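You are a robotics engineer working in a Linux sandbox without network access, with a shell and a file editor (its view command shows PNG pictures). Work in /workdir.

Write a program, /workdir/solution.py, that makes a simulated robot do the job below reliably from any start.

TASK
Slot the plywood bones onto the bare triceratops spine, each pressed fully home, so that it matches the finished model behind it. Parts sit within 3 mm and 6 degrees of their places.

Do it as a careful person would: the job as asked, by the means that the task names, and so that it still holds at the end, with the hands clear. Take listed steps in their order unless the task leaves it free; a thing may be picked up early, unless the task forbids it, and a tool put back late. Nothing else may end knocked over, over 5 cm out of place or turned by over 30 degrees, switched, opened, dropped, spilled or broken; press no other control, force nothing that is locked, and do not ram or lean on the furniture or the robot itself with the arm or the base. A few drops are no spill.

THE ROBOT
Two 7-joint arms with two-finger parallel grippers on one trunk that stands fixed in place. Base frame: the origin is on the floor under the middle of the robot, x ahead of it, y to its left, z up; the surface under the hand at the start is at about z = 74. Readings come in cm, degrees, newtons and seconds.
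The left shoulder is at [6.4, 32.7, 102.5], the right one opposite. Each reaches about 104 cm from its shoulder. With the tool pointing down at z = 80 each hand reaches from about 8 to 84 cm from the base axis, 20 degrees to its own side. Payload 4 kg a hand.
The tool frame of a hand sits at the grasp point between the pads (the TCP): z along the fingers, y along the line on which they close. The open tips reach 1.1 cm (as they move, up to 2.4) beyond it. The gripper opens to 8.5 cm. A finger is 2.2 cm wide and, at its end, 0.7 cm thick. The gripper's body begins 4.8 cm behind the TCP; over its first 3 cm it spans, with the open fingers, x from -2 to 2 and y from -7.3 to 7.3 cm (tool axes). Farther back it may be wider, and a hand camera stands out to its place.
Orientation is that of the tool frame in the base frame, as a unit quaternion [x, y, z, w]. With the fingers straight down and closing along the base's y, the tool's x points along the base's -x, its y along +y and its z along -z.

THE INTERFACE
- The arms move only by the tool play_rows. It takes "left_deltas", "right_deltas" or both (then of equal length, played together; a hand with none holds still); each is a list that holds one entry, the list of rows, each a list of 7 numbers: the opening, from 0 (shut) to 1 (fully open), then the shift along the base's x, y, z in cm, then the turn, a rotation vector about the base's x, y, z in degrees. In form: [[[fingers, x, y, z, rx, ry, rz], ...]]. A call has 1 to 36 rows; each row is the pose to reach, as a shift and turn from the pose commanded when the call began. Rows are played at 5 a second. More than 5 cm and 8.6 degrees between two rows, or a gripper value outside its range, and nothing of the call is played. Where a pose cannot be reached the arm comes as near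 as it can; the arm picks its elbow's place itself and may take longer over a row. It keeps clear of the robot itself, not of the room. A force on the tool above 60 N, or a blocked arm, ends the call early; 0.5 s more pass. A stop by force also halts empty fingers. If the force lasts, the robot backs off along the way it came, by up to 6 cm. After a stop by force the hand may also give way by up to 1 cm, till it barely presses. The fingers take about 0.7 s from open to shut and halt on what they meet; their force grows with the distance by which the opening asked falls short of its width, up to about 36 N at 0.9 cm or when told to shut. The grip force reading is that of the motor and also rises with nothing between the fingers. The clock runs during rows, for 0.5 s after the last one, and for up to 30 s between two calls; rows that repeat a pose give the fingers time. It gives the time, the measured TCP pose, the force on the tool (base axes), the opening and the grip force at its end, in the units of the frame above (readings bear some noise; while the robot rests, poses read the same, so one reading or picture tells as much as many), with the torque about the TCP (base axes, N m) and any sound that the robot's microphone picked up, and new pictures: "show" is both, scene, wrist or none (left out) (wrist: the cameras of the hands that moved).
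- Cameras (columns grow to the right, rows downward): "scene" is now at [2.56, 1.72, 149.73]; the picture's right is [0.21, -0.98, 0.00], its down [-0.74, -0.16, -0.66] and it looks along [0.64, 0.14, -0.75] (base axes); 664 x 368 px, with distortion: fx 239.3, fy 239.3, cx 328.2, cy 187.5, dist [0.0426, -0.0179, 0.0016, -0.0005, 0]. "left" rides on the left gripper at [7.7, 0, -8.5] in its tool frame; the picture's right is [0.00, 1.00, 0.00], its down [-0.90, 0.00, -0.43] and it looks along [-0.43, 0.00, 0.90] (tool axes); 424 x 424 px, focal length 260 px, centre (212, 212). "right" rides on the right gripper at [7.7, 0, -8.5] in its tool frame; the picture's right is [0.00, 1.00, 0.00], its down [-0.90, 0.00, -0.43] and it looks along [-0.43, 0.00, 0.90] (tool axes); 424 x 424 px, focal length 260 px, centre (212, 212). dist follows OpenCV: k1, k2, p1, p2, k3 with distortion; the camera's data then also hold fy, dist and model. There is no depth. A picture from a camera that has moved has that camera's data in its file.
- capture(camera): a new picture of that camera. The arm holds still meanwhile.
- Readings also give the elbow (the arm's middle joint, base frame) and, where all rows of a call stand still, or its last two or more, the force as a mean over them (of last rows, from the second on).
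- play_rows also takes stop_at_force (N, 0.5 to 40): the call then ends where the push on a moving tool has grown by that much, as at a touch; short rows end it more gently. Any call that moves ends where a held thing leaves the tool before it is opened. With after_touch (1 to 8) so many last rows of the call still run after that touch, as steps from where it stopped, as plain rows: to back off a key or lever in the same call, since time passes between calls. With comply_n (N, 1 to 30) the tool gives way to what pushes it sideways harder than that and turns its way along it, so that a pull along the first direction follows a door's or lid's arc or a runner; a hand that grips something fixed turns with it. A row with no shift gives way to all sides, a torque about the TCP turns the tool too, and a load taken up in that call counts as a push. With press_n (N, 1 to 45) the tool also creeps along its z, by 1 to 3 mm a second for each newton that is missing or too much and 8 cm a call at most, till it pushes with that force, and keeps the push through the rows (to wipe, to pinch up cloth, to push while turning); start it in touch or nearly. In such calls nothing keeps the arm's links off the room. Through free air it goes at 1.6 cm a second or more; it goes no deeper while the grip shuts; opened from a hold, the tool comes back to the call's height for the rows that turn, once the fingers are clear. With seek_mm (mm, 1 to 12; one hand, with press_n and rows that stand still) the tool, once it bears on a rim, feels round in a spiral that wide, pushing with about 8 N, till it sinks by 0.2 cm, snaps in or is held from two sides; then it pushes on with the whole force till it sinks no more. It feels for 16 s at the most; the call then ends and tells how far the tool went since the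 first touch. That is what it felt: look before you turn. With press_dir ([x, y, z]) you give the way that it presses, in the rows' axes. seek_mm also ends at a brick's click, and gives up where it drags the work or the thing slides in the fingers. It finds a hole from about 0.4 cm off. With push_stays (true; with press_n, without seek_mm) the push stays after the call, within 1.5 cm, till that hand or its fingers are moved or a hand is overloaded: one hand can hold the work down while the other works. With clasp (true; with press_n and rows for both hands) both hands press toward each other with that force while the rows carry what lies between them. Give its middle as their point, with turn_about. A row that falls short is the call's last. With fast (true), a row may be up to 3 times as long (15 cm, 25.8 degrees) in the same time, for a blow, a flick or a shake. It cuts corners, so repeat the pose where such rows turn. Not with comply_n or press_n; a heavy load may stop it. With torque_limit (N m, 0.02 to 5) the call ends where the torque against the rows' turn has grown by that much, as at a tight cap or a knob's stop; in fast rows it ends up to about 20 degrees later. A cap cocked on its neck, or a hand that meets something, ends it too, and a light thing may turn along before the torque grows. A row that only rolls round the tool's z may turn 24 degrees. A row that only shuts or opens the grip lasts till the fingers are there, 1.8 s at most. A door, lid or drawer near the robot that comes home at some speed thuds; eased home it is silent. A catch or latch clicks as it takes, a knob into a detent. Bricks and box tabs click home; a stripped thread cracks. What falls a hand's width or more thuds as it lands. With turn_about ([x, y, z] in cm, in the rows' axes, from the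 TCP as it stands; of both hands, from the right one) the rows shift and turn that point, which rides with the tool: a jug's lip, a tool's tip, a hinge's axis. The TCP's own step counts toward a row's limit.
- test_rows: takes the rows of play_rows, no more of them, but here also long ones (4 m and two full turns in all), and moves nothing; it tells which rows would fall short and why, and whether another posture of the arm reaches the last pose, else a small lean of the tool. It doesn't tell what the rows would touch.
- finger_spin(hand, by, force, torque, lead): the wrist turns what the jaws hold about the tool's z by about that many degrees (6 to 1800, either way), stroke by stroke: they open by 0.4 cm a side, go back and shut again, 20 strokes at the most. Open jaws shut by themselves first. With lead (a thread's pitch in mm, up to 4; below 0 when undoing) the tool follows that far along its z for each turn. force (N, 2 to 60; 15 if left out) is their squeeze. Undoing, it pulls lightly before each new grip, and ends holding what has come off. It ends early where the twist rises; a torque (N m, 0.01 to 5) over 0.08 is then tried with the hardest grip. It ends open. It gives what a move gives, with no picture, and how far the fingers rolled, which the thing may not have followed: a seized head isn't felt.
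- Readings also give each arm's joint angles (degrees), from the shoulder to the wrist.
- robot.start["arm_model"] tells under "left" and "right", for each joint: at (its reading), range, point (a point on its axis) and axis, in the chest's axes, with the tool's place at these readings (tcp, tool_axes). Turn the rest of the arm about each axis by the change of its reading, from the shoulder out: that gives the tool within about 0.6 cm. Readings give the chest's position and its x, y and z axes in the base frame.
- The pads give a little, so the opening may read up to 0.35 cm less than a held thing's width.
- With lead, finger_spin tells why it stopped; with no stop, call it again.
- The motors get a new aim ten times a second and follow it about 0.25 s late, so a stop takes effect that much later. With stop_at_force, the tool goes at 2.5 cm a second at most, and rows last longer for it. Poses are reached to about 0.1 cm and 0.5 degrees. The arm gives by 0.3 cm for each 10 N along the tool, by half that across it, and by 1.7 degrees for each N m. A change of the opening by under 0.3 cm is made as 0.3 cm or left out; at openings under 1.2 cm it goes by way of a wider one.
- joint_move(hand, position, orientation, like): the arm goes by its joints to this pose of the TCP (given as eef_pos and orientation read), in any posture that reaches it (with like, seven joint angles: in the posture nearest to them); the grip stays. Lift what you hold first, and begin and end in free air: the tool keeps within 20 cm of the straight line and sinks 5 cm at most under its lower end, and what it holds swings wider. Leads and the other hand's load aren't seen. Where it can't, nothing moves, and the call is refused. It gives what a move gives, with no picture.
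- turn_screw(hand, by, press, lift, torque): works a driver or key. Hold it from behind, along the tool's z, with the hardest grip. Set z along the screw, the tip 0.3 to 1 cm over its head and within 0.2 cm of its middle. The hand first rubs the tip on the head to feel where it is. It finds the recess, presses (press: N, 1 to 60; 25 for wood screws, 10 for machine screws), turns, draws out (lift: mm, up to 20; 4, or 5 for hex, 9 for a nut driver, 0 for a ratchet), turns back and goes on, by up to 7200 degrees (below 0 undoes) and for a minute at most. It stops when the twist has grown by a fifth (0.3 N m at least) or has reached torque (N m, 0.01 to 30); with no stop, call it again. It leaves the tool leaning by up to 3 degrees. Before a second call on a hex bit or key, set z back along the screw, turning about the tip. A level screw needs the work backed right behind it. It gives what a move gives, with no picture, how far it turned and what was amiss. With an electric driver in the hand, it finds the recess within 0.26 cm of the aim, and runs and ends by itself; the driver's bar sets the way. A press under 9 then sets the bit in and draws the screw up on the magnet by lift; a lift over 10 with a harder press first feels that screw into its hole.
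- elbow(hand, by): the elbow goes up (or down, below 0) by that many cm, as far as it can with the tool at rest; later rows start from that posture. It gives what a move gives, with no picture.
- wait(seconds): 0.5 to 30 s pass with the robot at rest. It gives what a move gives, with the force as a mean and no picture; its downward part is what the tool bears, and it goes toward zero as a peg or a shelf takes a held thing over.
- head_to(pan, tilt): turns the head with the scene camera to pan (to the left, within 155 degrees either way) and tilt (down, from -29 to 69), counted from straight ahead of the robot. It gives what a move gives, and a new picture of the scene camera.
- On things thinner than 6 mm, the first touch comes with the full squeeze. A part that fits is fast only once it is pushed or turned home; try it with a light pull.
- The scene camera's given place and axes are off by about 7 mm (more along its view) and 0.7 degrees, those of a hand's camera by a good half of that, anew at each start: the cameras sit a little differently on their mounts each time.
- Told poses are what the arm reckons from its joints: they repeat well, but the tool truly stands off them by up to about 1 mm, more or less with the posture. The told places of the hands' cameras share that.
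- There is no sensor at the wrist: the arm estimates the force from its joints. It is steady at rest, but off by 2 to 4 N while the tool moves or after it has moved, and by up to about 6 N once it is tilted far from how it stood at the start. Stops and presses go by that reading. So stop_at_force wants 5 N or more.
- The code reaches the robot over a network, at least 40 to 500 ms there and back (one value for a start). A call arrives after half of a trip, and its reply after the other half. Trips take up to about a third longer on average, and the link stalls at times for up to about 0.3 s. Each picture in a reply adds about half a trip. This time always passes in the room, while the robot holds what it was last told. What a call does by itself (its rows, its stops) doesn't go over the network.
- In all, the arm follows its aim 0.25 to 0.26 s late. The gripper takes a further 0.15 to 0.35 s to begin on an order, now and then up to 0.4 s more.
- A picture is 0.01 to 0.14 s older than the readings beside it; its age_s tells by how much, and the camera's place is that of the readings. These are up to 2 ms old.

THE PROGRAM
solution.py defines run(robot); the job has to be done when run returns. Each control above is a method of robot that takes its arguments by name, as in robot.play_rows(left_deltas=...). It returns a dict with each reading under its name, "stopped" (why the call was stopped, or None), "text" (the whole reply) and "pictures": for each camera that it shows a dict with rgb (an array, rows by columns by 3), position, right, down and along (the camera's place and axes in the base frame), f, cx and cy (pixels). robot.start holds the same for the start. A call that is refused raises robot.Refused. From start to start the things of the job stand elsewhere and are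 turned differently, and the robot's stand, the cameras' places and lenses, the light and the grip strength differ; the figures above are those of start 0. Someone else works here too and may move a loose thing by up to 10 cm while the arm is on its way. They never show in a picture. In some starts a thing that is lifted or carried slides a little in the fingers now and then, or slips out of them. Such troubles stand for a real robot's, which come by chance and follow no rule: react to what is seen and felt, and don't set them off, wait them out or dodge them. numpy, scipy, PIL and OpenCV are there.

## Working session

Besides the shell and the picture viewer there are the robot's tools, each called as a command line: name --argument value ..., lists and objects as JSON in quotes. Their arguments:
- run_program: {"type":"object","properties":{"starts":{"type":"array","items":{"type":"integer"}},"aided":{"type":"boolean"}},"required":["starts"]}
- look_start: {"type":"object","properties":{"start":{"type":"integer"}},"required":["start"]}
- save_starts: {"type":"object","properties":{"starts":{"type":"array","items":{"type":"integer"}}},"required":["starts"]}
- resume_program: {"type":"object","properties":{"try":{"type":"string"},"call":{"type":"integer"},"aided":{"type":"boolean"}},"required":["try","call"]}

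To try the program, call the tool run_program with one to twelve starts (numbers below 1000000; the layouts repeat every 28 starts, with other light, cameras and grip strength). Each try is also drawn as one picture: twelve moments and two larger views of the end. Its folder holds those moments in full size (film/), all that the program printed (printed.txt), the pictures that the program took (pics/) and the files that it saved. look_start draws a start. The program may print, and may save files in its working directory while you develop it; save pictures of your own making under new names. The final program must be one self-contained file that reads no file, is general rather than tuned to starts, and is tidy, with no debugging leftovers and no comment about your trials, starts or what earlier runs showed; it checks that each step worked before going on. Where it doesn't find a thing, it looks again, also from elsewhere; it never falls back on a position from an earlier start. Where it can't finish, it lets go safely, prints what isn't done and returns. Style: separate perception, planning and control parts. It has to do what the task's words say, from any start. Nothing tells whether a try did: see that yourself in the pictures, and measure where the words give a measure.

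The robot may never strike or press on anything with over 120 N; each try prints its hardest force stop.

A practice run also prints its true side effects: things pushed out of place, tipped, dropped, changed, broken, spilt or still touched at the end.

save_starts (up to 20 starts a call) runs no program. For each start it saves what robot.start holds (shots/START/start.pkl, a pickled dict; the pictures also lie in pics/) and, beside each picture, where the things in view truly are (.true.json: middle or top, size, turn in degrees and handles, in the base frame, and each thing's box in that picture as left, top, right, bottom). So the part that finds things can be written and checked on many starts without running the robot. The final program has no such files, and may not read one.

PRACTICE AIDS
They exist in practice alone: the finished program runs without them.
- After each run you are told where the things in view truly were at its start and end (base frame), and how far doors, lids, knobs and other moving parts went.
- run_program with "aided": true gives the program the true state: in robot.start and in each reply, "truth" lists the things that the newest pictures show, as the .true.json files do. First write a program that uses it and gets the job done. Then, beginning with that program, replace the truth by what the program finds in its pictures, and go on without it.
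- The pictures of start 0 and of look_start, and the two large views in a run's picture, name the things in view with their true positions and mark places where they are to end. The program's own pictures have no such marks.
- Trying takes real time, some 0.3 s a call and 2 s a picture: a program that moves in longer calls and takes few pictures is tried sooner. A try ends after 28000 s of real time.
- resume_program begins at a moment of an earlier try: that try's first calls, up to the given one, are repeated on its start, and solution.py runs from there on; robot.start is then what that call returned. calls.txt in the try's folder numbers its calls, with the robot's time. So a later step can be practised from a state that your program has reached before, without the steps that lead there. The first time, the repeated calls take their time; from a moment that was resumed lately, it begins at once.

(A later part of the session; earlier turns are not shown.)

```bash
cd /workdir && ls -la . src dev && wc -l src/* && cat src/00_head* src/10_geometry* src/20_kit*
```

```text
.:
total 124
drwxr-xr-x  9 agent agent  4096 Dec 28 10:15 .
drwxr-xr-x 22 root  root   4096 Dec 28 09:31 ..
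drwxr-xr-x  2 agent agent  4096 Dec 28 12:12 dev
drwxr-xr-x  2 agent agent  4096 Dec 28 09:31 pics
drwxr-xr-x 24 agent agent  4096 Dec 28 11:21 runs
drwxr-xr-x 30 agent agent  4096 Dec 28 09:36 shots
-rw-r--r--  1 agent agent 88021 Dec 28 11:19 solution.py
drwxr-xr-x  2 agent agent  4096 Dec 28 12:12 src
drwxr-xr-x  3 agent agent  4096 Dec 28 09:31 start0
drwxr-xr-x  2 agent agent  4096 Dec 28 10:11 v

dev:
total 114444
drwxr-xr-x 2 agent agent      4096 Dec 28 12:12 .
drwxr-xr-x 9 agent agent      4096 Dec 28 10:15 ..
-rw-r--r-- 1 agent agent      1785 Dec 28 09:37 base.py
-rw-r--r-- 1 agent agent      3359 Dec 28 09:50 base2.py
-rw-r--r-- 1 agent agent       358 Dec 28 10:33 build.py
-rw-r--r-- 1 agent agent      4203 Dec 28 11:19 d1.py
-rw-r--r-- 1 agent agent      5650 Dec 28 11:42 debug.py
-rw-r--r-- 1 agent agent       697 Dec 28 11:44 drops.py
-rw-r--r-- 1 agent agent       817 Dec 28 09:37 ex1.py
-rw-r--r-- 1 agent agent      1849 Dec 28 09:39 ex2.py
-rw-r--r-- 1 agent agent      2069 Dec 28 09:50 ex3.py
-rw-r--r-- 1 agent agent      2249 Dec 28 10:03 ex4.py
-rw-r--r-- 1 agent agent      1129 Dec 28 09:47 g1.py
-rw-r--r-- 1 agent agent       911 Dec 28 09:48 g2.py
-rw-r--r-- 1 agent agent       267 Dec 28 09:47 g3.py
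-rw-r--r-- 1 agent agent       812 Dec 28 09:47 g4.py
-rw-r--r-- 1 agent agent       766 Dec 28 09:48 g5.py
-rw-r--r-- 1 agent agent       611 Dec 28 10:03 g6.py
-rw-r--r-- 1 agent agent       790 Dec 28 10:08 g7.py
-rw-r--r-- 1 agent agent     11456 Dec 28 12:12 known.pkl
-rw-r--r-- 1 agent agent      1061 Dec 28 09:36 lay.py
-rw-r--r-- 1 agent agent      1089 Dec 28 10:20 load.py
-rw-r--r-- 1 agent agent      3041 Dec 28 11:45 loose0.py
-rw-r--r-- 1 agent agent       472 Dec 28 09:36 mont.py
-rw-r--r-- 1 agent agent      1052 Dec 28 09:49 reach.py
-rw-r--r-- 1 agent agent      1318 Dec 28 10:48 replay.py
-rw-r--r-- 1 agent agent       520 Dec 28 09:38 show.py
-rw-r--r-- 1 agent agent      2352 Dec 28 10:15 t1.py
-rw-r--r-- 1 agent agent       774 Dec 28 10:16 t2.py
-rw-r--r-- 1 agent agent 116971131 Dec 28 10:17 t3.pkl
-rw-r--r-- 1 agent agent      2453 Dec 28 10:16 t3.py
-rw-r--r-- 1 agent agent      3692 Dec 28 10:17 t4.py
-rw-r--r-- 1 agent agent      1607 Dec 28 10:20 t5.py
-rw-r--r-- 1 agent agent      1661 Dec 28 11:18 t6.py
-rw-r--r-- 1 agent agent       572 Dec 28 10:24 t7.py
-rw-r--r-- 1 agent agent       562 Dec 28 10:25 t8.py
-rw-r--r-- 1 agent agent       880 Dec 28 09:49 truth.py
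-rw-r--r-- 1 agent agent       500 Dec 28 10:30 u1.py
-rw-r--r-- 1 agent agent       652 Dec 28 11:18 u2.py
-rw-r--r-- 1 agent agent       643 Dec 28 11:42 v1.py
-rw-r--r-- 1 agent agent      1339 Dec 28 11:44 v2.py
-rw-r--r-- 1 agent agent       911 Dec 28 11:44 v3.py
-rw-r--r-- 1 agent agent       404 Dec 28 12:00 v4.py
-rw-r--r-- 1 agent agent      1658 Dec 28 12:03 v5.py
-rw-r--r-- 1 agent agent      1236 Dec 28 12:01 v6.py
-rw-r--r-- 1 agent agent       997 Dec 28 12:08 v7.py
-rw-r--r-- 1 agent agent      1916 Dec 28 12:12 v8.py
-rw-r--r-- 1 agent agent      9186 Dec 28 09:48 vis0.py

src:
total 136
drwxr-xr-x 2 agent agent  4096 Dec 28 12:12 .
drwxr-xr-x 9 agent agent  4096 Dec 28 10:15 ..
-rw-r--r-- 1 agent agent   576 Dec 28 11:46 00_head.py
-rw-r--r-- 1 agent agent  5215 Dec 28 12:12 10_geometry.py
-rw-r--r-- 1 agent agent  9816 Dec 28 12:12 20_kit.py
-rw-r--r-- 1 agent agent  3391 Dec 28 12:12 25_hand.py
-rw-r--r-- 1 agent agent 17786 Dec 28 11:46 30_perception.py
-rw-r--r-- 1 agent agent  6075 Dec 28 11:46 35_estimation.py
-rw-r--r-- 1 agent agent  9010 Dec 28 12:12 36_strays.py
-rw-r--r-- 1 agent agent 19895 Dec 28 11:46 40_planning.py
-rw-r--r-- 1 agent agent 15168 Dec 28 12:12 45_regrasping.py
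-rw-r--r-- 1 agent agent  4761 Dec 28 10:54 50_control.py
-rw-r--r-- 1 agent agent 12708 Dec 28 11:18 60_job.py
    21 src/00_head.py
   140 src/10_geometry.py
   196 src/20_kit.py
    67 src/25_hand.py
   320 src/30_perception.py
   127 src/35_estimation.py
   166 src/36_strays.py
   412 src/40_planning.py
   249 src/45_regrasping.py
   119 src/50_control.py
   284 src/60_job.py
  2101 total
"""Slots the plywood bones of a triceratops kit onto its spine, as the finished model shows them.

Lengths are in cm, angles in degrees and forces in newtons. Poses are 4 x 4 matrices.
"""
import copy
import functools
import itertools

import cv2
import numpy as np
from scipy.ndimage import gaussian_filter, map_coordinates
from scipy.spatial import ConvexHull, cKDTree
from scipy.spatial.transform import Rotation

HANDS = ("left", "right")
OTHER = {"left": "right", "right": "left"}
UP = np.array([0.0, 0.0, 1.0])


class Trouble(Exception):
    """A step did not work."""
# ======================================================================================
# Geometry
# ======================================================================================

def pose(position=(0, 0, 0), axes=None, yaw=0.0):
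    result = np.eye(4)
    result[:3, :3] = turn(UP * yaw) if axes is None else axes
    result[:3, 3] = position
    return result


def turn(vector):
    return cv2.Rodrigues(np.radians(np.asarray(vector, float)))[0]


def turn_vector(axes):
    return Rotation.from_matrix(axes).as_rotvec(degrees=True)


def inverse(frame):
    return pose(-frame[:3, :3].T @ frame[:3, 3], frame[:3, :3].T)


def transform(frame, points):
    return np.asarray(points, float) @ frame[:3, :3].T + frame[:3, 3]


def shifted(frame, shift):
    return pose(frame[:3, 3] + shift, frame[:3, :3])


def turned_about(frame, vector, pivot):
    axes = turn(vector)
    return pose(pivot - axes @ pivot, axes) @ frame


def deviation(a, b):
    """Shift and rotation vector that lead from pose a to pose b, in the axes of a."""
    step = inverse(a) @ b
    return np.r_[step[:3, 3], turn_vector(step[:3, :3])]


def separation(a, b):
    """Distance and angle between two poses."""
    step = deviation(a, b)
    return np.linalg.norm(step[:3]), np.linalg.norm(step[3:])


def unit(vector):
    return vector / max(np.linalg.norm(vector), 1e-9)


def wrapped(angle):
    return (angle + 180) % 360 - 180


def bearing(vector):
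    return np.degrees(np.arctan2(vector[1], vector[0]))


class Link:
    """One pose in a chain of poses; a fit may adjust it."""

    def __init__(self, value=None):
        self.pose = np.eye(4) if value is None else np.array(value, float)


def composed(chain):
    result = np.eye(4)
    for link in chain:
        result = result @ link.pose
    return result


DOT_SPACING = 0.15


class Plate:
    """An outline in the x-z plane with a thickness along y."""

    def __init__(self, outline, thickness, colour, rim="rim"):
        corners = np.array(outline, float)
        following = np.roll(corners, -1, 0)
        if np.sum(corners[:, 0] * following[:, 1] - corners[:, 1] * following[:, 0]) < 0:
            corners = corners[::-1]
        self.outline, self.thickness, self.colour, self.rim = corners, thickness, colour, rim
        sides = np.roll(corners, -1, 0) - corners
        lengths = np.linalg.norm(sides, axis=1)
        count = len(corners)
        first, second = np.arange(count), (np.arange(count) + 1) % count
        self.points = np.vstack([np.insert(corners, 1, y, 1) for y in (-thickness / 2, thickness / 2)])
        self.quads = np.c_[first, second, second + count, first + count]
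        self.normals = np.vstack([np.c_[sides[:, 1], 0 * lengths, -sides[:, 0]] / lengths[:, None],
                                  [0, -1, 0], [0, 1, 0]])
        self.anchors = np.r_[first, 0, count]
        self.low, self.high = self.points.min(0), self.points.max(0)
        self.middle = (self.low + self.high) / 2
        spacing = 0.25 if thickness < 1 else 0.7
        self.border = np.vstack([np.linspace(a, a + side, int(length / spacing) + 1, endpoint=False)
                                 for a, side, length in zip(corners, sides, lengths)])
        levels = np.linspace(-thickness / 2, thickness / 2, int(thickness / spacing) + 2)
        face = self.inner_points(2 * spacing)
        self.cloud = np.vstack([np.insert(self.border, 1, y, 1) for y in levels]
                               + [np.insert(face, 1, y, 1) for y in levels[[0, -1]]])

    def dots(self):
        """A fine grid over the plate's middle plane."""
        return np.insert(np.array([p for p in self.grid(DOT_SPACING) if self.depth(p) > 0]), 1, 0, 1)

    def depth_map(self):
        xs, zs = (np.arange(self.low[i] - 1, self.high[i] + 1, 0.1) for i in (0, 2))
        return np.array([[self.depth((x, z)) for z in zs] for x in xs])

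    def distances(self, points):
        """How far points lie outside the plate; exact within a centimetre of it."""
        cells = np.round((points[..., ::2] - self.low[::2] + 1) / 0.1).astype(int).clip(0, np.array(self.depth_map.shape) - 1)
        return np.maximum(-self.depth_map[cells[..., 0], cells[..., 1]], np.abs(points[..., 1]) - self.thickness / 2)

    def depth(self, point):
        """How far a point (x, z) lies inside the outline."""
        return cv2.pointPolygonTest(self.outline.astype(np.float32), (float(point[0]), float(point[1])), True)

    def grid(self, spacing, margin=0.0):
        xs, zs = (np.arange(self.low[i] - margin + spacing / 2, self.high[i] + margin, spacing) for i in (0, 2))
        return np.array(list(itertools.product(xs, zs))).reshape(-1, 2)

    def inner_points(self, spacing):
        return np.array([p for p in self.grid(spacing) if self.depth(p) > 0.1]).reshape(-1, 2)


def block(length, width, height, colour):
    return Plate([(-length / 2, 0), (length / 2, 0), (length / 2, height), (-length / 2, height)],
                 width, colour, colour)


def mirrored(half):
    """A whole outline from the half that runs from the middle line back to it."""
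    return half + [(-x, z) for x, z in half[-2:0:-1]]
# ======================================================================================
# The kit: shapes of its pieces, how they stand in their holders and how they join
# ======================================================================================

TABLE_HEIGHT = 74.0
PLINTH_HEIGHT = 9.0
PLY = 0.6
HOLDER_FLOOR = 0.7
HOLDER_DEPTH = 1.1
JOINT_OVERLAP = 2.3


def bone(slot_top, flank, colour):
    """A symmetric bone: the slot at its middle, one flank, and the tab on top."""
    slot = [(0, slot_top + 0.05), (0.33, slot_top + 0.05), (0.33, slot_top - 0.77), (0.48, slot_top - 1.03)]
    tab = [(0.78, slot_top + 1.72), (0.69, slot_top + 3.12), (0, slot_top + 3.31)]
    return Plate(mirrored(slot + flank + tab), PLY, colour)


GIRDLE = [(1.24, 0.93), (2.21, 0.02), (4.5, 0.02), (4.5, 2.0), (3.95, 2.0), (3.83, 1.7), (3.83, 0.99),
          (3.18, 0.99), (3.18, 1.72), (3.05, 2.0), (2.6, 2.0)]
SHAPES = {
    "hip bone": bone(2.0, GIRDLE + [(1.89, 3.43)], "brown"),
    "shoulder bone": bone(2.0, GIRDLE + [(1.26, 3.45)], "yellow"),
    "short rib": bone(2.2, [(0.85, 1.29), (1.16, 1.53), (1.41, 1.36), (1.45, 0.89), (1.32, 0.44), (1.1, 0.18),
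                            (1.21, 0), (1.67, 0), (2.02, 0.5), (2.26, 1.26), (2.23, 2.2), (2.01, 2.91),
                            (1.51, 3.46)], "pale"),
    "middle rib": bone(3.6, [(0.88, 2.72), (1.46, 2.93), (1.72, 2.72), (1.86, 1.97), (1.8, 0.99), (1.52, 0.16),
                             (1.62, 0), (2.08, 0), (2.35, 0.7), (2.62, 1.65), (2.66, 2.7), (2.6, 3.5),
                             (2.36, 4.22), (1.93, 4.67)], "pale"),
    "long rib": bone(5.2, [(0.99, 4.36), (1.62, 4.53), (1.94, 4.31), (2.12, 3.5), (2.15, 1.99), (2.02, 0.87),
                           (1.81, 0.18), (1.92, 0), (2.38, 0), (2.64, 0.9), (2.89, 2.18), (2.97, 3.77),
                           (2.89, 4.93), (2.61, 5.76), (2.19, 6.22)], "pale"),
    "frill": Plate(mirrored([(0, 1.15), (0.33, 1.15), (0.33, 0.27), (0.46, 0), (1.38, 0), (2.58, 1.28), (2.49, 2.18),
                             (2.98, 2.9), (2.5, 3.61), (2.59, 4.5), (1.82, 4.87), (1.51, 5.66), (0.67, 5.61),
                             (0, 6.08)]), PLY, "orange"),
    "foreleg": Plate([(-2.25, 6.09), (-1.43, 5.96), (-1.27, 6.23), (-1.27, 7.2), (-0.61, 7.2), (-0.61, 6.22),
                      (-0.5, 6.0), (-0.29, 5.97), (-0.43, 3.31), (-0.06, 1.32), (-0.34, 0), (2.27, 0), (2.16, 0.51),
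                      (1.1, 1.01), (1.04, 3.38), (1.44, 5.76), (1.25, 7.24), (1.03, 8.18), (0.5, 8.87),
                      (-0.36, 9.15), (-1.22, 9.04), (-1.91, 8.53), (-2.29, 7.71)], PLY, "blue"),
    "hind leg": Plate([(2.35, 6.41), (2.45, 7.88), (2.17, 8.83), (1.44, 9.48), (0.32, 9.82), (-0.88, 9.6),
                       (-1.65, 9.05), (-2.08, 8.13), (-2.34, 6.26), (-1.95, 3.53), (-2.35, 1.04), (-2.49, -0.05),
                       (0.39, -0.05), (0.36, 0.35), (-0.91, 0.86), (-0.3, 3.62), (0.33, 6.36), (0.44, 6.36),
                       (0.55, 6.62), (0.55, 7.67), (1.22, 7.67), (1.22, 6.6), (1.35, 6.32)], PLY, "green"),
}
RIBS = ("short rib", "middle rib", "long rib")

# Where (x, z) each piece meets the floor of the slot that takes it, and those floors.
SLOT_ENDS = {"hip bone": (0, 2.0), "shoulder bone": (0, 2.0), "short rib": (0, 2.2), "middle rib": (0, 3.6),
             "long rib": (0, 5.2), "frill": (0, 1.1), "foreleg": (-0.94, 7.17), "hind leg": (0.89, 7.64)}
SPINE_SLOTS = [(-7.0, 11.48), (-4.2, 11.57), (-1.4, 11.56), (1.4, 11.27), (4.2, 10.98), (7.6, 10.19)]
LEG_SLOT = (3.5, 1.05)
CARRIERS = {"hind leg": ("hip bone", 0), "foreleg": ("shoulder bone", 4)}


def spine_outline():
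    back = np.array([(-16.3, 7.96), (-12.6, 10.32), (-10.53, 11.59), (-9.09, 12.3), (-7.5, 12.58), (-5.51, 12.72),
                     (-2.75, 12.79), (0, 12.66), (2.76, 12.33), (5.93, 11.75), (8.1, 11.34)])
    corners = [tuple(p) for p in back if min(abs(p[0] - x) for x, _ in SPINE_SLOTS) > 0.55]
    for (x, floor), side in itertools.product(SPINE_SLOTS, (-1, 1)):
        top = np.interp(x + side * 0.48, *back.T)
        corners += [(x + side * 0.48, top), (x + side * 0.321, top - 0.27), (x + side * 0.32, floor - 0.02)]
    head = [(9.63, 11.48), (10.31, 11.88), (13.05, 13.56), (13.17, 13.47), (11.02, 10.96), (12.63, 9.97),
            (13.85, 11.1), (13.74, 9.35), (14.94, 8.15), (14.83, 6.94), (13.89, 7.65), (12.35, 7.65), (13.91, 6.98),
            (13.42, 6.45), (10.19, 6.95), (9.05, 8.3), (8.23, 8.83)]
    belly = [(5.36, 9.47), (2.67, 9.92), (-0.08, 10.26), (-2.57, 10.39), (-5.59, 10.29), (-8.07, 10.08),
             (-10.16, 9.64), (-12.58, 8.71), (-16.27, 7.52)]
    return sorted(corners) + head + belly


BASE_OFFSET = -0.5
POST = block(0.44, 0.44, 7.4, "brown")
STAND = [(block(30, 14, 2.6, "wood"), (BASE_OFFSET, 0, 0)), (Plate(spine_outline(), PLY, "pale"), (0, 0, 0)),
         (POST, (-5.6, 0, 2.6)), (POST, (2.8, 0, 2.6))]
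BOARDS = {"bone holder": [(block(19, 11.6, 1.8, "wood"), (0, 0, 0))],
          "leg holder": [(block(16, 7.8, 1.8, "wood"), (0, 0, 0))],
          "spine": STAND, "finished model": STAND}
STOCK = {"bone holder": [("hip bone", 4.0, 4.4), ("shoulder bone", 4.0, 0), ("frill", 4.5, -4.4),
                         ("long rib", -5.5, 4.4), ("middle rib", -4.8, 0), ("short rib", -4.8, -4.4)],
         "leg holder": [("hind leg", 4, 2.5), ("hind leg", -4, 2.5), ("foreleg", 4, -2.5), ("foreleg", -4, -2.5)]}


def slot_end(kind):
    x, z = SLOT_ENDS[kind]
    return np.array([x, 0, z], float)


def seat_on_spine(kind, slot):
    """The pose, in the spine's frame, of a bone that is home in that slot."""
    x, floor = SPINE_SLOTS[slot]
    return pose((x, 0, floor), yaw=90) @ pose(-slot_end(kind))


def seat_of_leg(kind, side):
    """The pose, in the spine's frame, of a leg that is home on that side."""
    carrier = seat_on_spine(*CARRIERS[kind])
    return pose(transform(carrier, (side * LEG_SLOT[0], 0, LEG_SLOT[1])) - slot_end(kind))


def seats(ribs):
    """Every piece's kind and seat, in an order that leaves the fingers room."""
    return ([(kind, seat_on_spine(kind, slot)) for kind, slot in CARRIERS.values()]
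            + [(kind, seat_of_leg(kind, side)) for kind in CARRIERS for side in (1, -1)]
            + [(kind, seat_on_spine(kind, slot)) for kind, slot in [*zip(ribs, (1, 2, 3)), ("frill", 5)]])


def equivalents(kind, frame):
    """The poses in which a piece looks the same as at this one."""
    return [frame] if kind in CARRIERS else [frame, frame @ pose(yaw=180)]


class Body:
    """A plate that hangs on a chain of links."""

    def __init__(self, plate, chain):
        self.plate, self.chain = plate, chain

    @property
    def pose(self):
        return composed(self.chain)


class Piece(Body):
    """A bone or leg. Its last link is its pose in whatever carries it."""

    def __init__(self, kind, carrier, frame):
        super().__init__(SHAPES[kind], [])
        self.kind, self.link, self.carrier, self.seat = kind, Link(), None, None
        self.put(carrier, frame)

    def put(self, carrier, frame):
        self.carrier, self.link.pose = carrier, np.array(frame)
        self.chain = [carrier.link, self.link]

    def pass_to(self, carrier):
        self.put(carrier, inverse(carrier.link.pose) @ self.pose)


class Board:
    """A holder, a stand or the table, with what is fixed to it. origin is where it belongs."""

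    def __init__(self, name, height=TABLE_HEIGHT):
        self.name, self.height, self.link = name, height, Link()
        self.found, self.origin, self.not_at = False, None, []
        self.fixed = [Body(plate, [self.link, Link(pose(at))]) for plate, at in BOARDS.get(name, [])]

    def level(self):
        now = self.link.pose
        self.link.pose = pose((now[0, 3], now[1, 3], self.height), yaw=bearing(now[:, 0]))


class World:
    """What the robot believes to be where."""

    def __init__(self):
        self.table, self.table_top = Board("table"), None
        self.table.found = True
        self.holders = [Board(name) for name in STOCK]
        self.spine = Board("spine")
        self.model = Board("finished model", TABLE_HEIGHT + PLINTH_HEIGHT)
        self.boards = [*self.holders, self.spine, self.model]
        self.plinth = Body(block(29, 37, PLINTH_HEIGHT, "grey"),
                           [self.model.link, Link(pose((BASE_OFFSET, 0, -PLINTH_HEIGHT), yaw=115))])
        self.pieces = [Piece(kind, holder, pose((x, y, HOLDER_FLOOR)))
                       for holder in self.holders for kind, x, y in STOCK[holder.name]]
        self.dress_model(RIBS)

    def dress_model(self, ribs):
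        self.model.fixed[len(STAND):] = [Piece(kind, self.model, seat) for kind, seat in seats(ribs)]

    def inside_table(self, points):
        """How far points lie within the edges of the table."""
        sides = ConvexHull(self.table_top).equations
        return -(points[..., :2] @ sides[:, :2].T + sides[:, 2]).max(-1)

    def ground(self):
        """The solid blocks on the table."""
        return [self.plinth] + [board.fixed[0] for board in self.boards]

    def above_ground(self, points):
        """How far points lie outside the table and the blocks on it."""
        least = points[..., 2] - TABLE_HEIGHT
        for body in self.ground():
            local = transform(inverse(body.pose), points)
            least = np.minimum(least, np.maximum(body.plate.low - local, local - body.plate.high).max(-1))
        return least

    def on(self, carrier):
        return [piece for piece in self.pieces if piece.carrier is carrier]

    def group(self, board):
        return board.fixed + self.on(board)

    def bodies(self):
        fixed = [body for board in self.boards if board.found for body in board.fixed]
        return [self.plinth] * self.model.found + fixed + [piece for piece in self.pieces if piece.carrier.found]
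```

```bash
cd /workdir && cat src/25_hand* src/30_perception* src/35_estimation*
```

```text
# ======================================================================================
# The hand's shape
# ======================================================================================

FULL_GAP = 8.5
CAMERA_PLACE = np.array([7.68, 0, -8.45])
CAMERA_AXES = turn((0, -25.47, 0)) @ turn((0, 0, 90))
CAMERA = pose(CAMERA_PLACE, CAMERA_AXES)


def tip_reach(gap):
    """How far the fingertips stand out beyond the TCP."""
    return np.sqrt(5.715 ** 2 - (gap / 2 - 0.49) ** 2) - 3.27


class HandShape:
    """The gripper at some opening, as prisms along the tool's x."""

    def __init__(self, gap):
        pad, tip = gap / 2, tip_reach(gap)
        knuckle = np.interp(gap, (0, FULL_GAP), (6.1, 6.9)), np.interp(gap, (0, FULL_GAP), (-6.3, -8.9))

        def box(y0, y1, z0, z1):
            return [(y0, z0), (y1, z0), (y1, z1), (y0, z1)]

        finger = [(1.1, box(pad, pad + 0.7, tip - 3.8, tip)),
                  (1.0, box(pad + 0.1, pad + 1.3, tip - 4.4, tip - 0.6)),
                  (1.4, [(pad + 0.1, tip - 5.2), (pad + 3.1, tip - 5.8), (pad + 2.9, tip - 4.5), (pad + 0.1, tip - 3.8)]),
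                  (1.4, [(pad + 1.5, tip - 5.6), (knuckle[0] - 1.2, knuckle[1] - 1.2), knuckle, (pad + 3.0, tip - 4.6)]),
                  (1.9, [(0.6, -8.0), (2.0, -8.0), (pad + 1.5, tip - 5.3), (pad + 0.1, tip - 5.3)])]
        prisms = [(-w, w, [(side * y, z) for y, z in corners][::side]) for w, corners in finger for side in (1, -1)]
        prisms += [(-2.0, 2.0, box(-knuckle[0], knuckle[0], -9.5, knuckle[1])), (-2.0, 2.0, box(-3.2, 3.2, -9, -5.7))]
        self.seen_by_own_camera = len(prisms)
        prisms += [(-3.8, 3.8, box(-4.3, 4.3, -14, -7.8)), (-4.6, 4.6, box(-4.6, 4.6, -31, -14)),
                   (-5.4, 10.2, box(-2.3, 2.3, -12.2, -7.4)), (0, 8.2, box(-5, 5, -17.5, -12.5))]
        self.corners = np.array([[(x, y, z) for x in (x0, x1) for y, z in profile] for x0, x1, profile in prisms])
        profiles = self.corners[:, :4]
        sides = np.cross(np.roll(profiles, -1, 1) - profiles, (1, 0, 0))
        ends = np.broadcast_to([(-1.0, 0, 0), (1.0, 0, 0)], (len(prisms), 2, 3))
        self.normals = np.concatenate([sides / np.linalg.norm(sides, axis=2, keepdims=True), ends], 1)
        self.offsets = (self.normals * self.corners[:, [0, 1, 2, 3, 0, 4]]).sum(2)

    def cloud(self):
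        """Points along the edges."""
        pairs = [pair for i in range(4) for pair in ((i, (i + 1) % 4), (i + 4, (i + 1) % 4 + 4), (i, i + 4))]
        return np.vstack([np.linspace(a, b, int(np.linalg.norm(b - a) / (0.5 - 0.08 * min(a[2], b[2], 0))) + 2)
                          for corners in self.corners for a, b in corners[pairs]])

    def clearance(self, tool, points):
        """The least distance from the hand at this pose to the points."""
        local = transform(inverse(tool), points).reshape(-1, 3)
        local = local[(local[:, 2] < 6) & (np.abs(local[:, 1]) < 11) & (np.abs(local[:, 0] - 2.5) < 11)]
        if not len(local):
            return 3.0
        beyond = (local @ self.normals.reshape(-1, 3).T).reshape(len(local), -1, 6) - self.offsets
        return min(beyond.max(2).min(), 3.0)

    def lowest(self, tool):
        return transform(tool, self.corners)[..., 2].min()


def hand_shape(gap):
    return HAND_SHAPES(round(max(float(gap), PLY), 1))


HAND_SHAPES = functools.cache(HandShape)
# ======================================================================================
# Perception: draw the kit as it is believed to stand and compare that with pictures
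# ======================================================================================

FINE = 3
FACES = 5
TOP_FACE, FLAT_FACE = 2, 4
WIDE_STEPS = (12, 9, 6, 4, 3, 2, 2)
NARROW_STEPS = (4, 3, 2, 2)
# Each colour as (log red/green, log blue/green), counted from the colour of the table.
TINTS = {"grey": (0, 0), "wood": (0.23, -0.35), "rim": (0.35, -0.45), "brown": (0.4, -0.45), "pale": (0.04, -0.19),
         "yellow": (0.22, -1.0), "orange": (0.5, -0.72), "green": (-0.38, -0.6), "blue": (-0.52, 0.44)}


def camera_pose(picture):
    axes = np.array([picture["right"], picture["down"], picture["along"]]).T
    return pose(picture["position"], Rotation.from_matrix(axes).as_matrix())


class View:
    """A picture, the camera that took it, and a mask of the pixels that count.

    The camera's pose is the told one, then the error of its mount, then this view's own error.
    """

    def __init__(self, picture, mount):
        self.focal = float(picture["f"])
        self.centre = np.array([picture["cx"], picture["cy"]]) - 0.5
        rgb = np.asarray(picture["rgb"])
        if picture.get("dist") is not None:
            lens = np.array([[self.focal, 0, self.centre[0]], [0, picture.get("fy", self.focal), self.centre[1]],
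                             [0, 0, 1]])
            plain = lens.copy()
            plain[1, 1] = self.focal
            rgb = cv2.undistort(rgb, lens, np.asarray(picture["dist"], float), None, plain)
        self.rgb = rgb.astype(np.float32)
        self.slack = Link()
        self.chain = [Link(camera_pose(picture)), mount, self.slack]
        self.mask = np.zeros(rgb.shape[:2], np.uint8)
        self.mask[4:-4, 4:-4] = 1

    @property
    def pose(self):
        return composed(self.chain)

    def project(self, points):
        seen = transform(inverse(self.pose), points)
        return seen[..., :2] / np.maximum(seen[..., 2:], 1e-3) * self.focal + self.centre

    def sample(self, image, points):
        at = self.project(points).clip(-1e4, 1e4).astype(np.float32)
        return cv2.remap(image, at[..., 0], at[..., 1], cv2.INTER_LINEAR)

    def hide(self, solids, margin):
        """Masks convex solids, each given by its corners."""
        covered = np.zeros_like(self.mask)
        for corners in solids:
            if transform(inverse(self.pose), corners)[:, 2].min() > 0.5:
                cv2.fillConvexPoly(covered, cv2.convexHull(self.project(corners).astype(np.int32)), 1)
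        self.mask[cv2.dilate(covered, np.ones((2 * margin + 1,) * 2, np.uint8)) > 0] = 0

    def around(self, point, radius):
        """The part of the view that shows a ball."""
        part, middle = copy.copy(self), self.project(point)
        reach = radius * self.focal / np.linalg.norm(point - self.pose[:3, 3]) + 12
        size = np.array(self.mask.shape[::-1])
        (x0, y0), (x1, y1) = np.clip(middle - reach, 0, size - 20).astype(int), np.clip(middle + reach, 20, size).astype(int)
        part.rgb, part.centre = self.rgb[y0:y1, x0:x1].copy(), self.centre - (x0, y0)
        part.mask = np.pad(self.mask[y0 + 4:y1 - 4, x0 + 4:x1 - 4], 4)
        return part

    def shade(self):
        """Each pixel as (log red/green, log blue/green, log brightness), counted from the table's."""
        logs = np.log(cv2.GaussianBlur(self.rgb, (0, 0), 0.8) + 3)
        shade = np.dstack([logs[..., [0, 2]] - logs[..., [1]], logs[..., 1]])
        area = np.stack(np.broadcast_arrays(np.arange(38.0, 88)[:, None], np.arange(-50.0, 50), TABLE_HEIGHT), -1)
        table = self.sample(shade, area)[self.sample(self.mask.astype(np.float32), area) > 0.99]
        if len(table) < 30:
            table = shade.reshape(-1, 3)
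        warmth = table[:, 0] - table[:, 1]
        return shade - np.median(table[warmth <= np.quantile(warmth, 0.5)], 0)

    def likeness(self, colour):
        """How much each pixel looks like that colour: 1 or -1, and 0 where masked."""
        aim, tint = np.array(TINTS[colour], np.float32), self.shade[..., :2]
        strength = np.clip(tint @ aim / max(aim @ aim, 1e-6), 0.65, 1.4)
        miss = np.linalg.norm(tint - strength[..., None] * aim, axis=2) / (0.09 + 0.09 * np.linalg.norm(aim))
        alike = 1 / (1 + miss ** 4)
        if colour == "pale":
            alike *= np.clip(self.shade[..., 2] / 0.2 + 0.5, 0, 1)
        return ((2 * alike - 1) * self.mask).astype(np.float32)


def render(view, bodies):
    """Which face of which body shows at each fine pixel (0 for none), and 1 / its depth."""
    size = np.array(view.rgb.shape[1::-1]) * FINE
    nearness, labels = np.zeros(size[::-1], np.float32), np.zeros(size[::-1], np.uint8)
    focal, centre, to_camera = view.focal * FINE, (view.centre + 0.5) * FINE - 0.5, inverse(view.pose)
    for index, body in enumerate(bodies):
        plate, frame = body.plate, to_camera @ body.pose
        points = transform(frame, plate.points)
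        if points[:, 2].min() < 1:
            continue
        pixels = points[:, :2] / points[:, 2:] * focal + centre
        low = np.maximum(np.floor(pixels.min(0)), 0).astype(int)
        high = np.minimum(np.ceil(pixels.max(0)) + 1, size).astype(int)
        if (high <= low).any():
            continue
        count, normals = len(plate.quads), plate.normals @ frame[:3, :3].T
        offsets = (normals * points[plate.anchors]).sum(1)
        faces = np.full((high - low)[::-1], count + 2, np.uint8)
        corners = np.round((pixels - low) * 16).astype(np.int32)
        for face in np.argsort(-np.linalg.norm(points[plate.quads].mean(1), axis=1)):
            if offsets[face] < 0:
                cv2.fillConvexPoly(faces, corners[plate.quads[face]], int(face), 8, 4)
        for side in (0, 1):
            if offsets[count + side] < 0:
                cv2.fillPoly(faces, [corners[side * count:(side + 1) * count]], count + side, 8, 4)

        def per_face(values, dtype=np.float32):
            return cv2.LUT(faces, np.resize(np.append(values, 0), 256).astype(dtype))

        planes, near = normals / np.minimum(offsets, -1e-3)[:, None], 1 / points[:, 2]
        x, y = (((np.arange(low[i], high[i]) - centre[i]) / focal).astype(np.float32) for i in (0, 1))
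        here = np.clip(per_face(planes[:, 0]) * x + per_face(planes[:, 1]) * y[:, None] + per_face(planes[:, 2]),
                       per_face(np.r_[near[plate.quads].min(1), [near.min()] * 2]),
                       per_face(np.r_[near[plate.quads].max(1), [near.max()] * 2]))
        kinds = np.r_[np.arange(count) * (plate.colour == "wood"), FLAT_FACE, FLAT_FACE]
        window = np.s_[low[1]:high[1], low[0]:high[0]]
        in_front = here > nearness[window]
        np.copyto(nearness[window], here, where=in_front)
        np.copyto(labels[window], per_face(kinds + 1 + FACES * index, np.uint8), where=in_front)
    return labels, nearness


def paint(view, bodies, labels, span):
    """The rendered faces in the colours that the picture has there.

    While the poses are rough, narrow faces take their colour from the boards' tops instead.
    """
    height, width = view.mask.shape
    painted = np.zeros_like(view.rgb)
    tops = [FACES * index + 1 + TOP_FACE for index, body in enumerate(bodies) if body.plate.colour == "wood"]
    on_top = np.isin(labels[1::FINE, 1::FINE], tops) & (view.mask > 0)
    wood = np.median(view.rgb[on_top], 0) if on_top.sum() > 50 else np.array([200.0, 150.0, 90.0])
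    for label in np.flatnonzero(np.bincount(labels[::FINE, ::FINE].ravel())):
        area = cv2.compare(labels, int(label), cv2.CMP_EQ)
        x, y, w, h = cv2.boundingRect(area)
        x0, y0 = max(x // FINE - 3, 0), max(y // FINE - 3, 0)
        x1, y1 = min((x + w) // FINE + 4, width), min((y + h) // FINE + 4, height)
        cover = cv2.resize(area[y0 * FINE:y1 * FINE, x0 * FINE:x1 * FINE], (x1 - x0, y1 - y0),
                           interpolation=cv2.INTER_AREA)
        cover = cv2.GaussianBlur(cover.astype(np.float32) / 255, (0, 0), 0.7)[..., None]
        window = np.s_[y0:y1, x0:x1]
        is_board = label and bodies[(label - 1) // FACES].plate.colour == "wood"
        if span > 20 and is_board and label not in tops:
            colour = wood * 0.75
        elif span > 20 and not is_board and label % FACES:
            colour = wood * (0.6, 0.48, 0.45)
        else:
            weight = cover ** 8 * view.mask[window][..., None] + 1e-9
            weighted = view.rgb[window] * weight
            mean = weighted.sum((0, 1)) / weight.sum()
            colour = (cv2.blur(weighted, (span, span)) + 0.02 * mean) / (cv2.blur(weight, (span, span)) + 0.02)[..., None]
        painted[window] += cover * colour
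    return painted


class Edges:
    """Points on the edges of one body, and where one view shows each along its normal."""

    def __init__(self, view, body, points, normals, aims, weights):
        self.view, self.body, self.normals, self.aims, self.weights = view, body, normals, aims, weights
        self.points = transform(inverse(body.pose), points)

    def misses(self):
        return (self.view.project(transform(self.body.pose, self.points)) * self.normals).sum(1) - self.aims

    def agreement(self):
        return self.weights * np.exp(-(self.misses() / 0.9) ** 2)

    def gradients(self, columns):
        """How the misses change with the links that have a place among the columns."""
        points, camera = transform(self.body.pose, self.points), self.view.pose
        seen = transform(inverse(camera), points)
        slope = np.c_[self.normals, -(self.normals * seen[:, :2] / seen[:, 2:]).sum(1)] * self.view.focal / seen[:, 2:]
        slope = slope @ camera[:3, :3].T
        result = np.zeros((len(points), len(columns), 6))
        for sign, chain in ((1, self.body.chain), (-1, self.view.chain)):
            for depth, link in enumerate(chain):
                if link in columns:
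                    frame = composed(chain[:depth + 1])
                    twist = np.radians(np.cross(points - frame[:3, 3], slope))
                    result[:, columns[link]] += sign * np.c_[slope @ frame[:3, :3], twist @ frame[:3, :3]]
        return result.reshape(len(points), -1)


def match(view, bodies, reach):
    """Looks for each drawn edge in the picture, up to that many pixels to either side."""
    labels, nearness = render(view, bodies)
    drawn = paint(view, bodies, labels, 6 * reach + 1)
    coarse, square = labels[1::FINE, 1::FINE], np.ones((3, 3), np.uint8)
    gx, gy = (cv2.Sobel(drawn, cv2.CV_32F, *order) / 8 for order in ((1, 0), (0, 1)))
    xx, xy, yy = (gx * gx).sum(2), (gx * gy).sum(2), (gy * gy).sum(2)
    steepness = np.sqrt(xx + yy)
    ys, xs = np.nonzero((cv2.dilate(coarse, square) != cv2.erode(coarse, square)) & (view.mask > 0) & (steepness > 3))
    if len(xs) < 10:
        return []
    angle = 0.5 * np.arctan2(2 * xy[ys, xs], (xx - yy)[ys, xs])
    pixels, normals = np.c_[xs, ys], np.c_[np.cos(angle), np.sin(angle)]

    def across(image, offsets):
        at = (pixels[:, None] + normals[:, None] * np.asarray(offsets)[:, None]).astype(np.float32)
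        return cv2.remap(image, at[..., 0], at[..., 1], cv2.INTER_LINEAR, borderMode=cv2.BORDER_REPLICATE)

    before, at_edge, after = across(steepness, (-1, 0, 1)).T
    crest = (at_edge >= before) & (at_edge > after)
    if not crest.any():
        return []
    pixels, normals = pixels[crest], normals[crest]
    stride, half = max(0.5, reach / 6), 5
    steps = round(reach / stride)
    soft = [cv2.GaussianBlur(image, (0, 0), stride) if stride > 0.5 else image for image in (drawn, view.rgb)]
    wanted = across(soft[0], np.arange(-half, half + 1) * stride)
    wanted -= wanted.mean(1, keepdims=True)
    seen = across(soft[1], np.arange(-half - steps, half + steps + 1) * stride)
    seen = np.lib.stride_tricks.sliding_window_view(seen, 2 * half + 1, axis=1)
    seen = seen - seen.mean(-1, keepdims=True)
    wanted_power, seen_power = (wanted ** 2).sum((1, 2))[:, None] + 1, (seen ** 2).sum((2, 3)) + 1
    gain = np.clip(np.sqrt(seen_power / wanted_power), 0.6, 1.7)
    scores = 2 * np.einsum("nsck,nkc->ns", seen, wanted) / (seen_power / gain + wanted_power * gain)
    rows, best = np.arange(len(scores)), scores.argmax(1)
    within = (best > 0) & (best < 2 * steps)
    best = best.clip(1, 2 * steps - 1)
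    left, peak, right = (scores[rows, best + i] for i in (-1, 0, 1))
    shifts = stride * (best - steps + np.clip(0.5 * (right - left) / np.maximum(2 * peak - left - right, 1e-6), -0.5, 0.5))
    power = np.minimum(wanted_power[:, 0], seen_power[rows, best])
    weights = within * np.clip((peak - 0.7) / 0.25, 0, 1) * power / (power + 2000)

    around = np.array(list(itertools.product(range(-4, 5, 2), repeat=2)))
    fine = (pixels[:, None] * FINE + 1 + around).clip(0, np.array(labels.shape[::-1]) - 1)
    nearest = fine[rows, nearness[fine[..., 1], fine[..., 0]].argmax(1)]
    owners = (labels[nearest[:, 1], nearest[:, 0]].astype(int) - 1) // FACES
    depths = 1 / np.maximum(nearness[nearest[:, 1], nearest[:, 0]], 1e-3)
    points = transform(view.pose, np.c_[(pixels - view.centre) / view.focal, np.ones(len(rows))] * depths[:, None])
    aims = (pixels * normals).sum(1) + shifts
    return [Edges(view, body, *(values[owners == index] for values in (points, normals, aims, weights)))
            for index, body in enumerate(bodies) if (owners == index).any()]


def fit(scenes, freedom, reaches):
    """Adjusts links so that the bodies of each (view, bodies) lie on their edges in the picture.

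    freedom gives for each link how far it may be off: three shifts and three turns.
    """
    columns = {link: index for index, link in enumerate(freedom)}
    before = [link.pose.copy() for link in freedom]
    firmness = 1 / np.concatenate([np.maximum(spread, 1e-3) for spread in freedom.values()]) ** 2
    found = []
    for reach in reaches:
        found = [edges for view, bodies in scenes for edges in match(view, bodies, reach)]
        for _ in range(4):
            normal = np.diag(firmness)
            pull = np.concatenate([deviation(old, link.pose) for old, link in zip(before, freedom)]) * firmness
            for edges in found:
                misses, gradients = edges.misses(), edges.gradients(columns)
                weights = 0.1 * edges.weights / (1 + (misses / (0.25 * reach)) ** 2) ** 2
                normal += gradients.T @ (gradients * weights[:, None])
                pull += gradients.T @ (weights * misses)
            for link, step in zip(freedom, -np.linalg.solve(normal, pull).reshape(-1, 6)):
                link.pose = link.pose @ pose(step[:3], turn(step[3:]))
    return found


def support(found, bodies, view=None):
    """The share of these bodies' edges that the pictures bear out."""
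    values = [edges.agreement() for edges in found if edges.body in bodies and view in (None, edges.view)]
    return sum(value.sum() for value in values) / (sum(len(value) for value in values) + 15)


def colour_samples(bodies, frame):
    """Points that should show a certain colour, as (point in that frame, colour, weight)."""
    groups = {"wood": [], "surround": [], "ply": []}
    for body in bodies:
        plate, to_frame = body.plate, inverse(frame) @ body.pose
        if plate.colour == "wood":
            length, width, height = plate.high
            for x, y in itertools.product(np.linspace(0.7 - length, length - 0.7, 9), np.linspace(0.7 - width, width - 0.7, 5)):
                groups["wood"].append((transform(to_frame, (x, y, height)), "wood"))
            for share, side in itertools.product(np.linspace(-1, 1, 9), (-1, 1)):
                for x, y in ((share * length, side * (width + 1.8)), (side * (length + 1.8), share * width)):
                    groups["surround"].append((transform(to_frame, (x, y, height / 2)), "grey"))
        elif plate is not POST:
            groups["ply"] += [(transform(to_frame, (x, 0, z)), plate.colour) for x, z in plate.inner_points(1.1)]
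    groups = [group for group in groups.values() if group]
    return [(point, colour, 1 / len(group) / len(groups)) for group in groups for point, colour in group]


def search(view, samples, height, low, high, step, count=1):
    """The level poses within an area that best explain the colours, as (score, pose)."""
    pad = int(max(np.linalg.norm(point[:2]) for point, _, _ in samples) / step) + 2
    xs, ys = (np.arange(-pad, (high[i] - low[i]) / step + pad + 1) * step + low[i] for i in (0, 1))
    shape = len(xs) - 2 * pad, len(ys) - 2 * pad
    keys = [(round(point[2] / step) * step, colour) for point, colour, _ in samples]
    maps = {colour: view.likeness(colour) for colour in {colour for _, colour in keys}}
    layers = {(z, colour): view.sample(maps[colour], np.stack(np.broadcast_arrays(xs[:, None], ys, height + z), -1))
              for z, colour in set(keys)}
    points, yaws = np.array([point for point, _, _ in samples]), np.arange(0, 360, 5)
    scores = np.zeros((len(yaws), *shape), np.float32)
    for score, yaw in zip(scores, yaws):
        cells = np.round(transform(pose(yaw=yaw), points)[:, :2] / step).astype(int) + pad
        for (i, j), key, (_, _, weight) in zip(cells, keys, samples):
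            score += weight * layers[key][i:i + shape[0], j:j + shape[1]]
    results, apart = [], int(3 / step)
    for _ in range(count):
        k, i, j = np.unravel_index(scores.argmax(), scores.shape)
        results.append((float(scores[k, i, j]), pose((xs[i + pad], ys[j + pad], height), yaw=yaws[k])))
        scores[np.abs(wrapped(yaws - yaws[k])) < 40, max(i - apart, 0):i + apart + 1, max(j - apart, 0):j + apart + 1] = -1
    return results


SURE, FAIR = 0.5, 0.38
STANDING = (2, 2, 0.06, 0.1, 0.1, 5)
MOUNT_PLAY = (0.4, 0.4, 0.7, 0.5, 0.5, 0.5)
ARM_PLAY = (0.04, 0.04, 0.04, 0.07, 0.07, 0.07)
PAIR_PLAY = (0.12, 0.12, 0.12, 0.15, 0.15, 0.15)
GRIP_PLAY = (0.6, 0.08, 0.6, 0.5, 8, 0.5)
SEAT_PLAY = (0.05, 0.05, 0.05, 0.7, 0.7, 0.7)


def best_fit(scenes, freedom, guesses, rate, reaches=WIDE_STEPS):
    """Fits from one guess ({link: pose}) after another and keeps the best fit, if it is a fair one."""
    for view, _ in scenes:
        view.slack.pose = np.eye(4)
    before = {link: link.pose for link in freedom}
    best, kept = FAIR, before
    for guess in guesses:
        for link in freedom:
            link.pose = guess.get(link, before[link])
        rating = rate(fit(scenes, freedom, reaches))
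        if rating > best:
            best, kept = rating, {link: link.pose for link in freedom}
        for link in freedom:
            link.pose = kept[link]
        if best > SURE:
            break
    return kept is not before


def board_support(found, group, view=None):
    """A board counts as seen only if both its wood and its plywood are."""
    plywood = support(found, group[1:], view) if len(group) > 1 else 1
    return np.sqrt(support(found, group[:1], view) * plywood)


def table_outline(view):
    """The corners (x, y) of the table's top, from a picture of all of it."""
    xs, ys = np.arange(10.0, 135), np.arange(-95.0, 96)
    grid = np.stack(np.broadcast_arrays(xs[:, None], ys, TABLE_HEIGHT), -1)
    plain = (view.sample(view.likeness("grey"), grid) > 0) & (np.abs(view.sample(view.shade[..., 2], grid)) < 0.55)
    _, parts = cv2.connectedComponents(cv2.morphologyEx(plain.astype(np.uint8), cv2.MORPH_OPEN, np.ones((5, 5))))
    middle = parts[30:75, 60:130]
    rows, columns = np.nonzero(parts == np.bincount(middle[middle > 0], minlength=1).argmax())
    return cv2.convexHull(np.c_[xs[rows], ys[columns]].astype(np.float32))[:, 0]


def survey(world, view):
    """Finds roughly where the boards stand, in a picture of the whole table."""
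    if world.table_top is None:
        world.table_top = table_outline(view)
    low, high = world.table_top.min(0), world.table_top.max(0)
    for board in [world.spine, *world.holders, world.model]:
        group = world.group(board)
        if not board.found:
            area = ((high[0] - 40, low[1]), (high[0] + 5, high[1])) if board is world.model else (low, (88, high[1]))
            for score, place in search(view, colour_samples(group, board.link.pose), board.height, *area, 1.0, 10):
                fresh = all(separation(place, old)[0] > 6 for old in board.not_at)
                if score > 0.1 and fresh and (board is world.model or world.inside_table(place[:3, 3]) > 7):
                    board.link.pose, board.found = place, True
                    break
        if board.found:
            view.hide([transform(body.pose, body.plate.points) for body in group], 1)


def board_guesses(world, board, view):
    """Where a board was, and then where the colours suggest that it is now."""
    was = board.link.pose
    samples = colour_samples(world.group(board), was)
    yield {board.link: was}
    for _, place in search(view, samples, board.height, was[:2, 3] - 13, was[:2, 3] + 13, 0.5, 3):
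        yield {board.link: place}
        if board not in world.holders:
            yield {board.link: place @ pose((2 * BASE_OFFSET, 0, 0), yaw=180)}


def locate(world, board, view, play):
    """Measures where a board stands, if the view shows it."""
    group = world.group(board)
    board.level()
    was = board.link.pose
    seen = best_fit([(view, group)], {board.link: STANDING, view.slack: play}, board_guesses(world, board, view),
                    lambda found: board_support(found, group))
    if seen and (board.origin is None or separation(was, board.link.pose)[0] > 2):
        board.origin = board.link.pose
    return seen


def calibrate(world, mount, sightings):
    """Measures a camera's mount from (view, board) pairs in which the boards stood still."""
    scenes = [(view, world.group(board)) for view, board in sightings]
    freedom = {mount: MOUNT_PLAY, **{board.link: STANDING for _, board in sightings},
               **{view.slack: ARM_PLAY for view, _ in sightings}}
    return best_fit(scenes, freedom, [{}], lambda found: min(board_support(found, group, view) for view, group in scenes))


def rib_evidence(world, view):
    """For each order of the ribs, how well the finished model in this view bears it out."""
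    evidence = {}
    for ribs in itertools.permutations(RIBS):
        world.dress_model(ribs)
        found = match(view, world.model.fixed, 2)
        evidence[ribs] = sum((edges.agreement() - 0.4).sum() for edges in found)
    return evidence


def gauge(world, piece, own, other):
    """Measures the spine and a piece held over it, with the holding hand's camera and the other's."""
    spine, mounted = world.group(world.spine), world.on(world.spine)
    world.spine.level()
    for bone in mounted:
        bone.link.pose = bone.seat
    freedom = {world.spine.link: STANDING, piece.link: GRIP_PLAY, other.slack: PAIR_PLAY,
               **{bone.link: SEAT_PLAY for bone in mounted}}
    guesses = [{piece.link: piece.link.pose @ pose((x, 0, z), turn((0, angle, 0)))}
               for x, z, angle in ((0, 0, 0), (0, -1, 0), (0, 0, 14), (0, 0, -14), (1.2, 0, 0), (-1.2, 0, 0))]
    return best_fit([(view, spine + [piece]) for view in (own, other)], freedom, guesses,
                    lambda found: min(board_support(found, spine), 1.2 * support(found, [piece])))


def gauge_seated(world, piece, view):
    """Measures how a released piece sits on the spine."""
    spine = world.group(world.spine)
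    freedom = {world.spine.link: STANDING, piece.link: (0.1, 0.1, 0.6, 1, 4, 1), view.slack: PAIR_PLAY}
    guesses = [{piece.link: shifted(piece.link.pose, UP * height)} for height in (0, 1.2)]
    return best_fit([(view, spine)], freedom, guesses,
                    lambda found: min(board_support(found, spine), 1.2 * support(found, [piece])))
```

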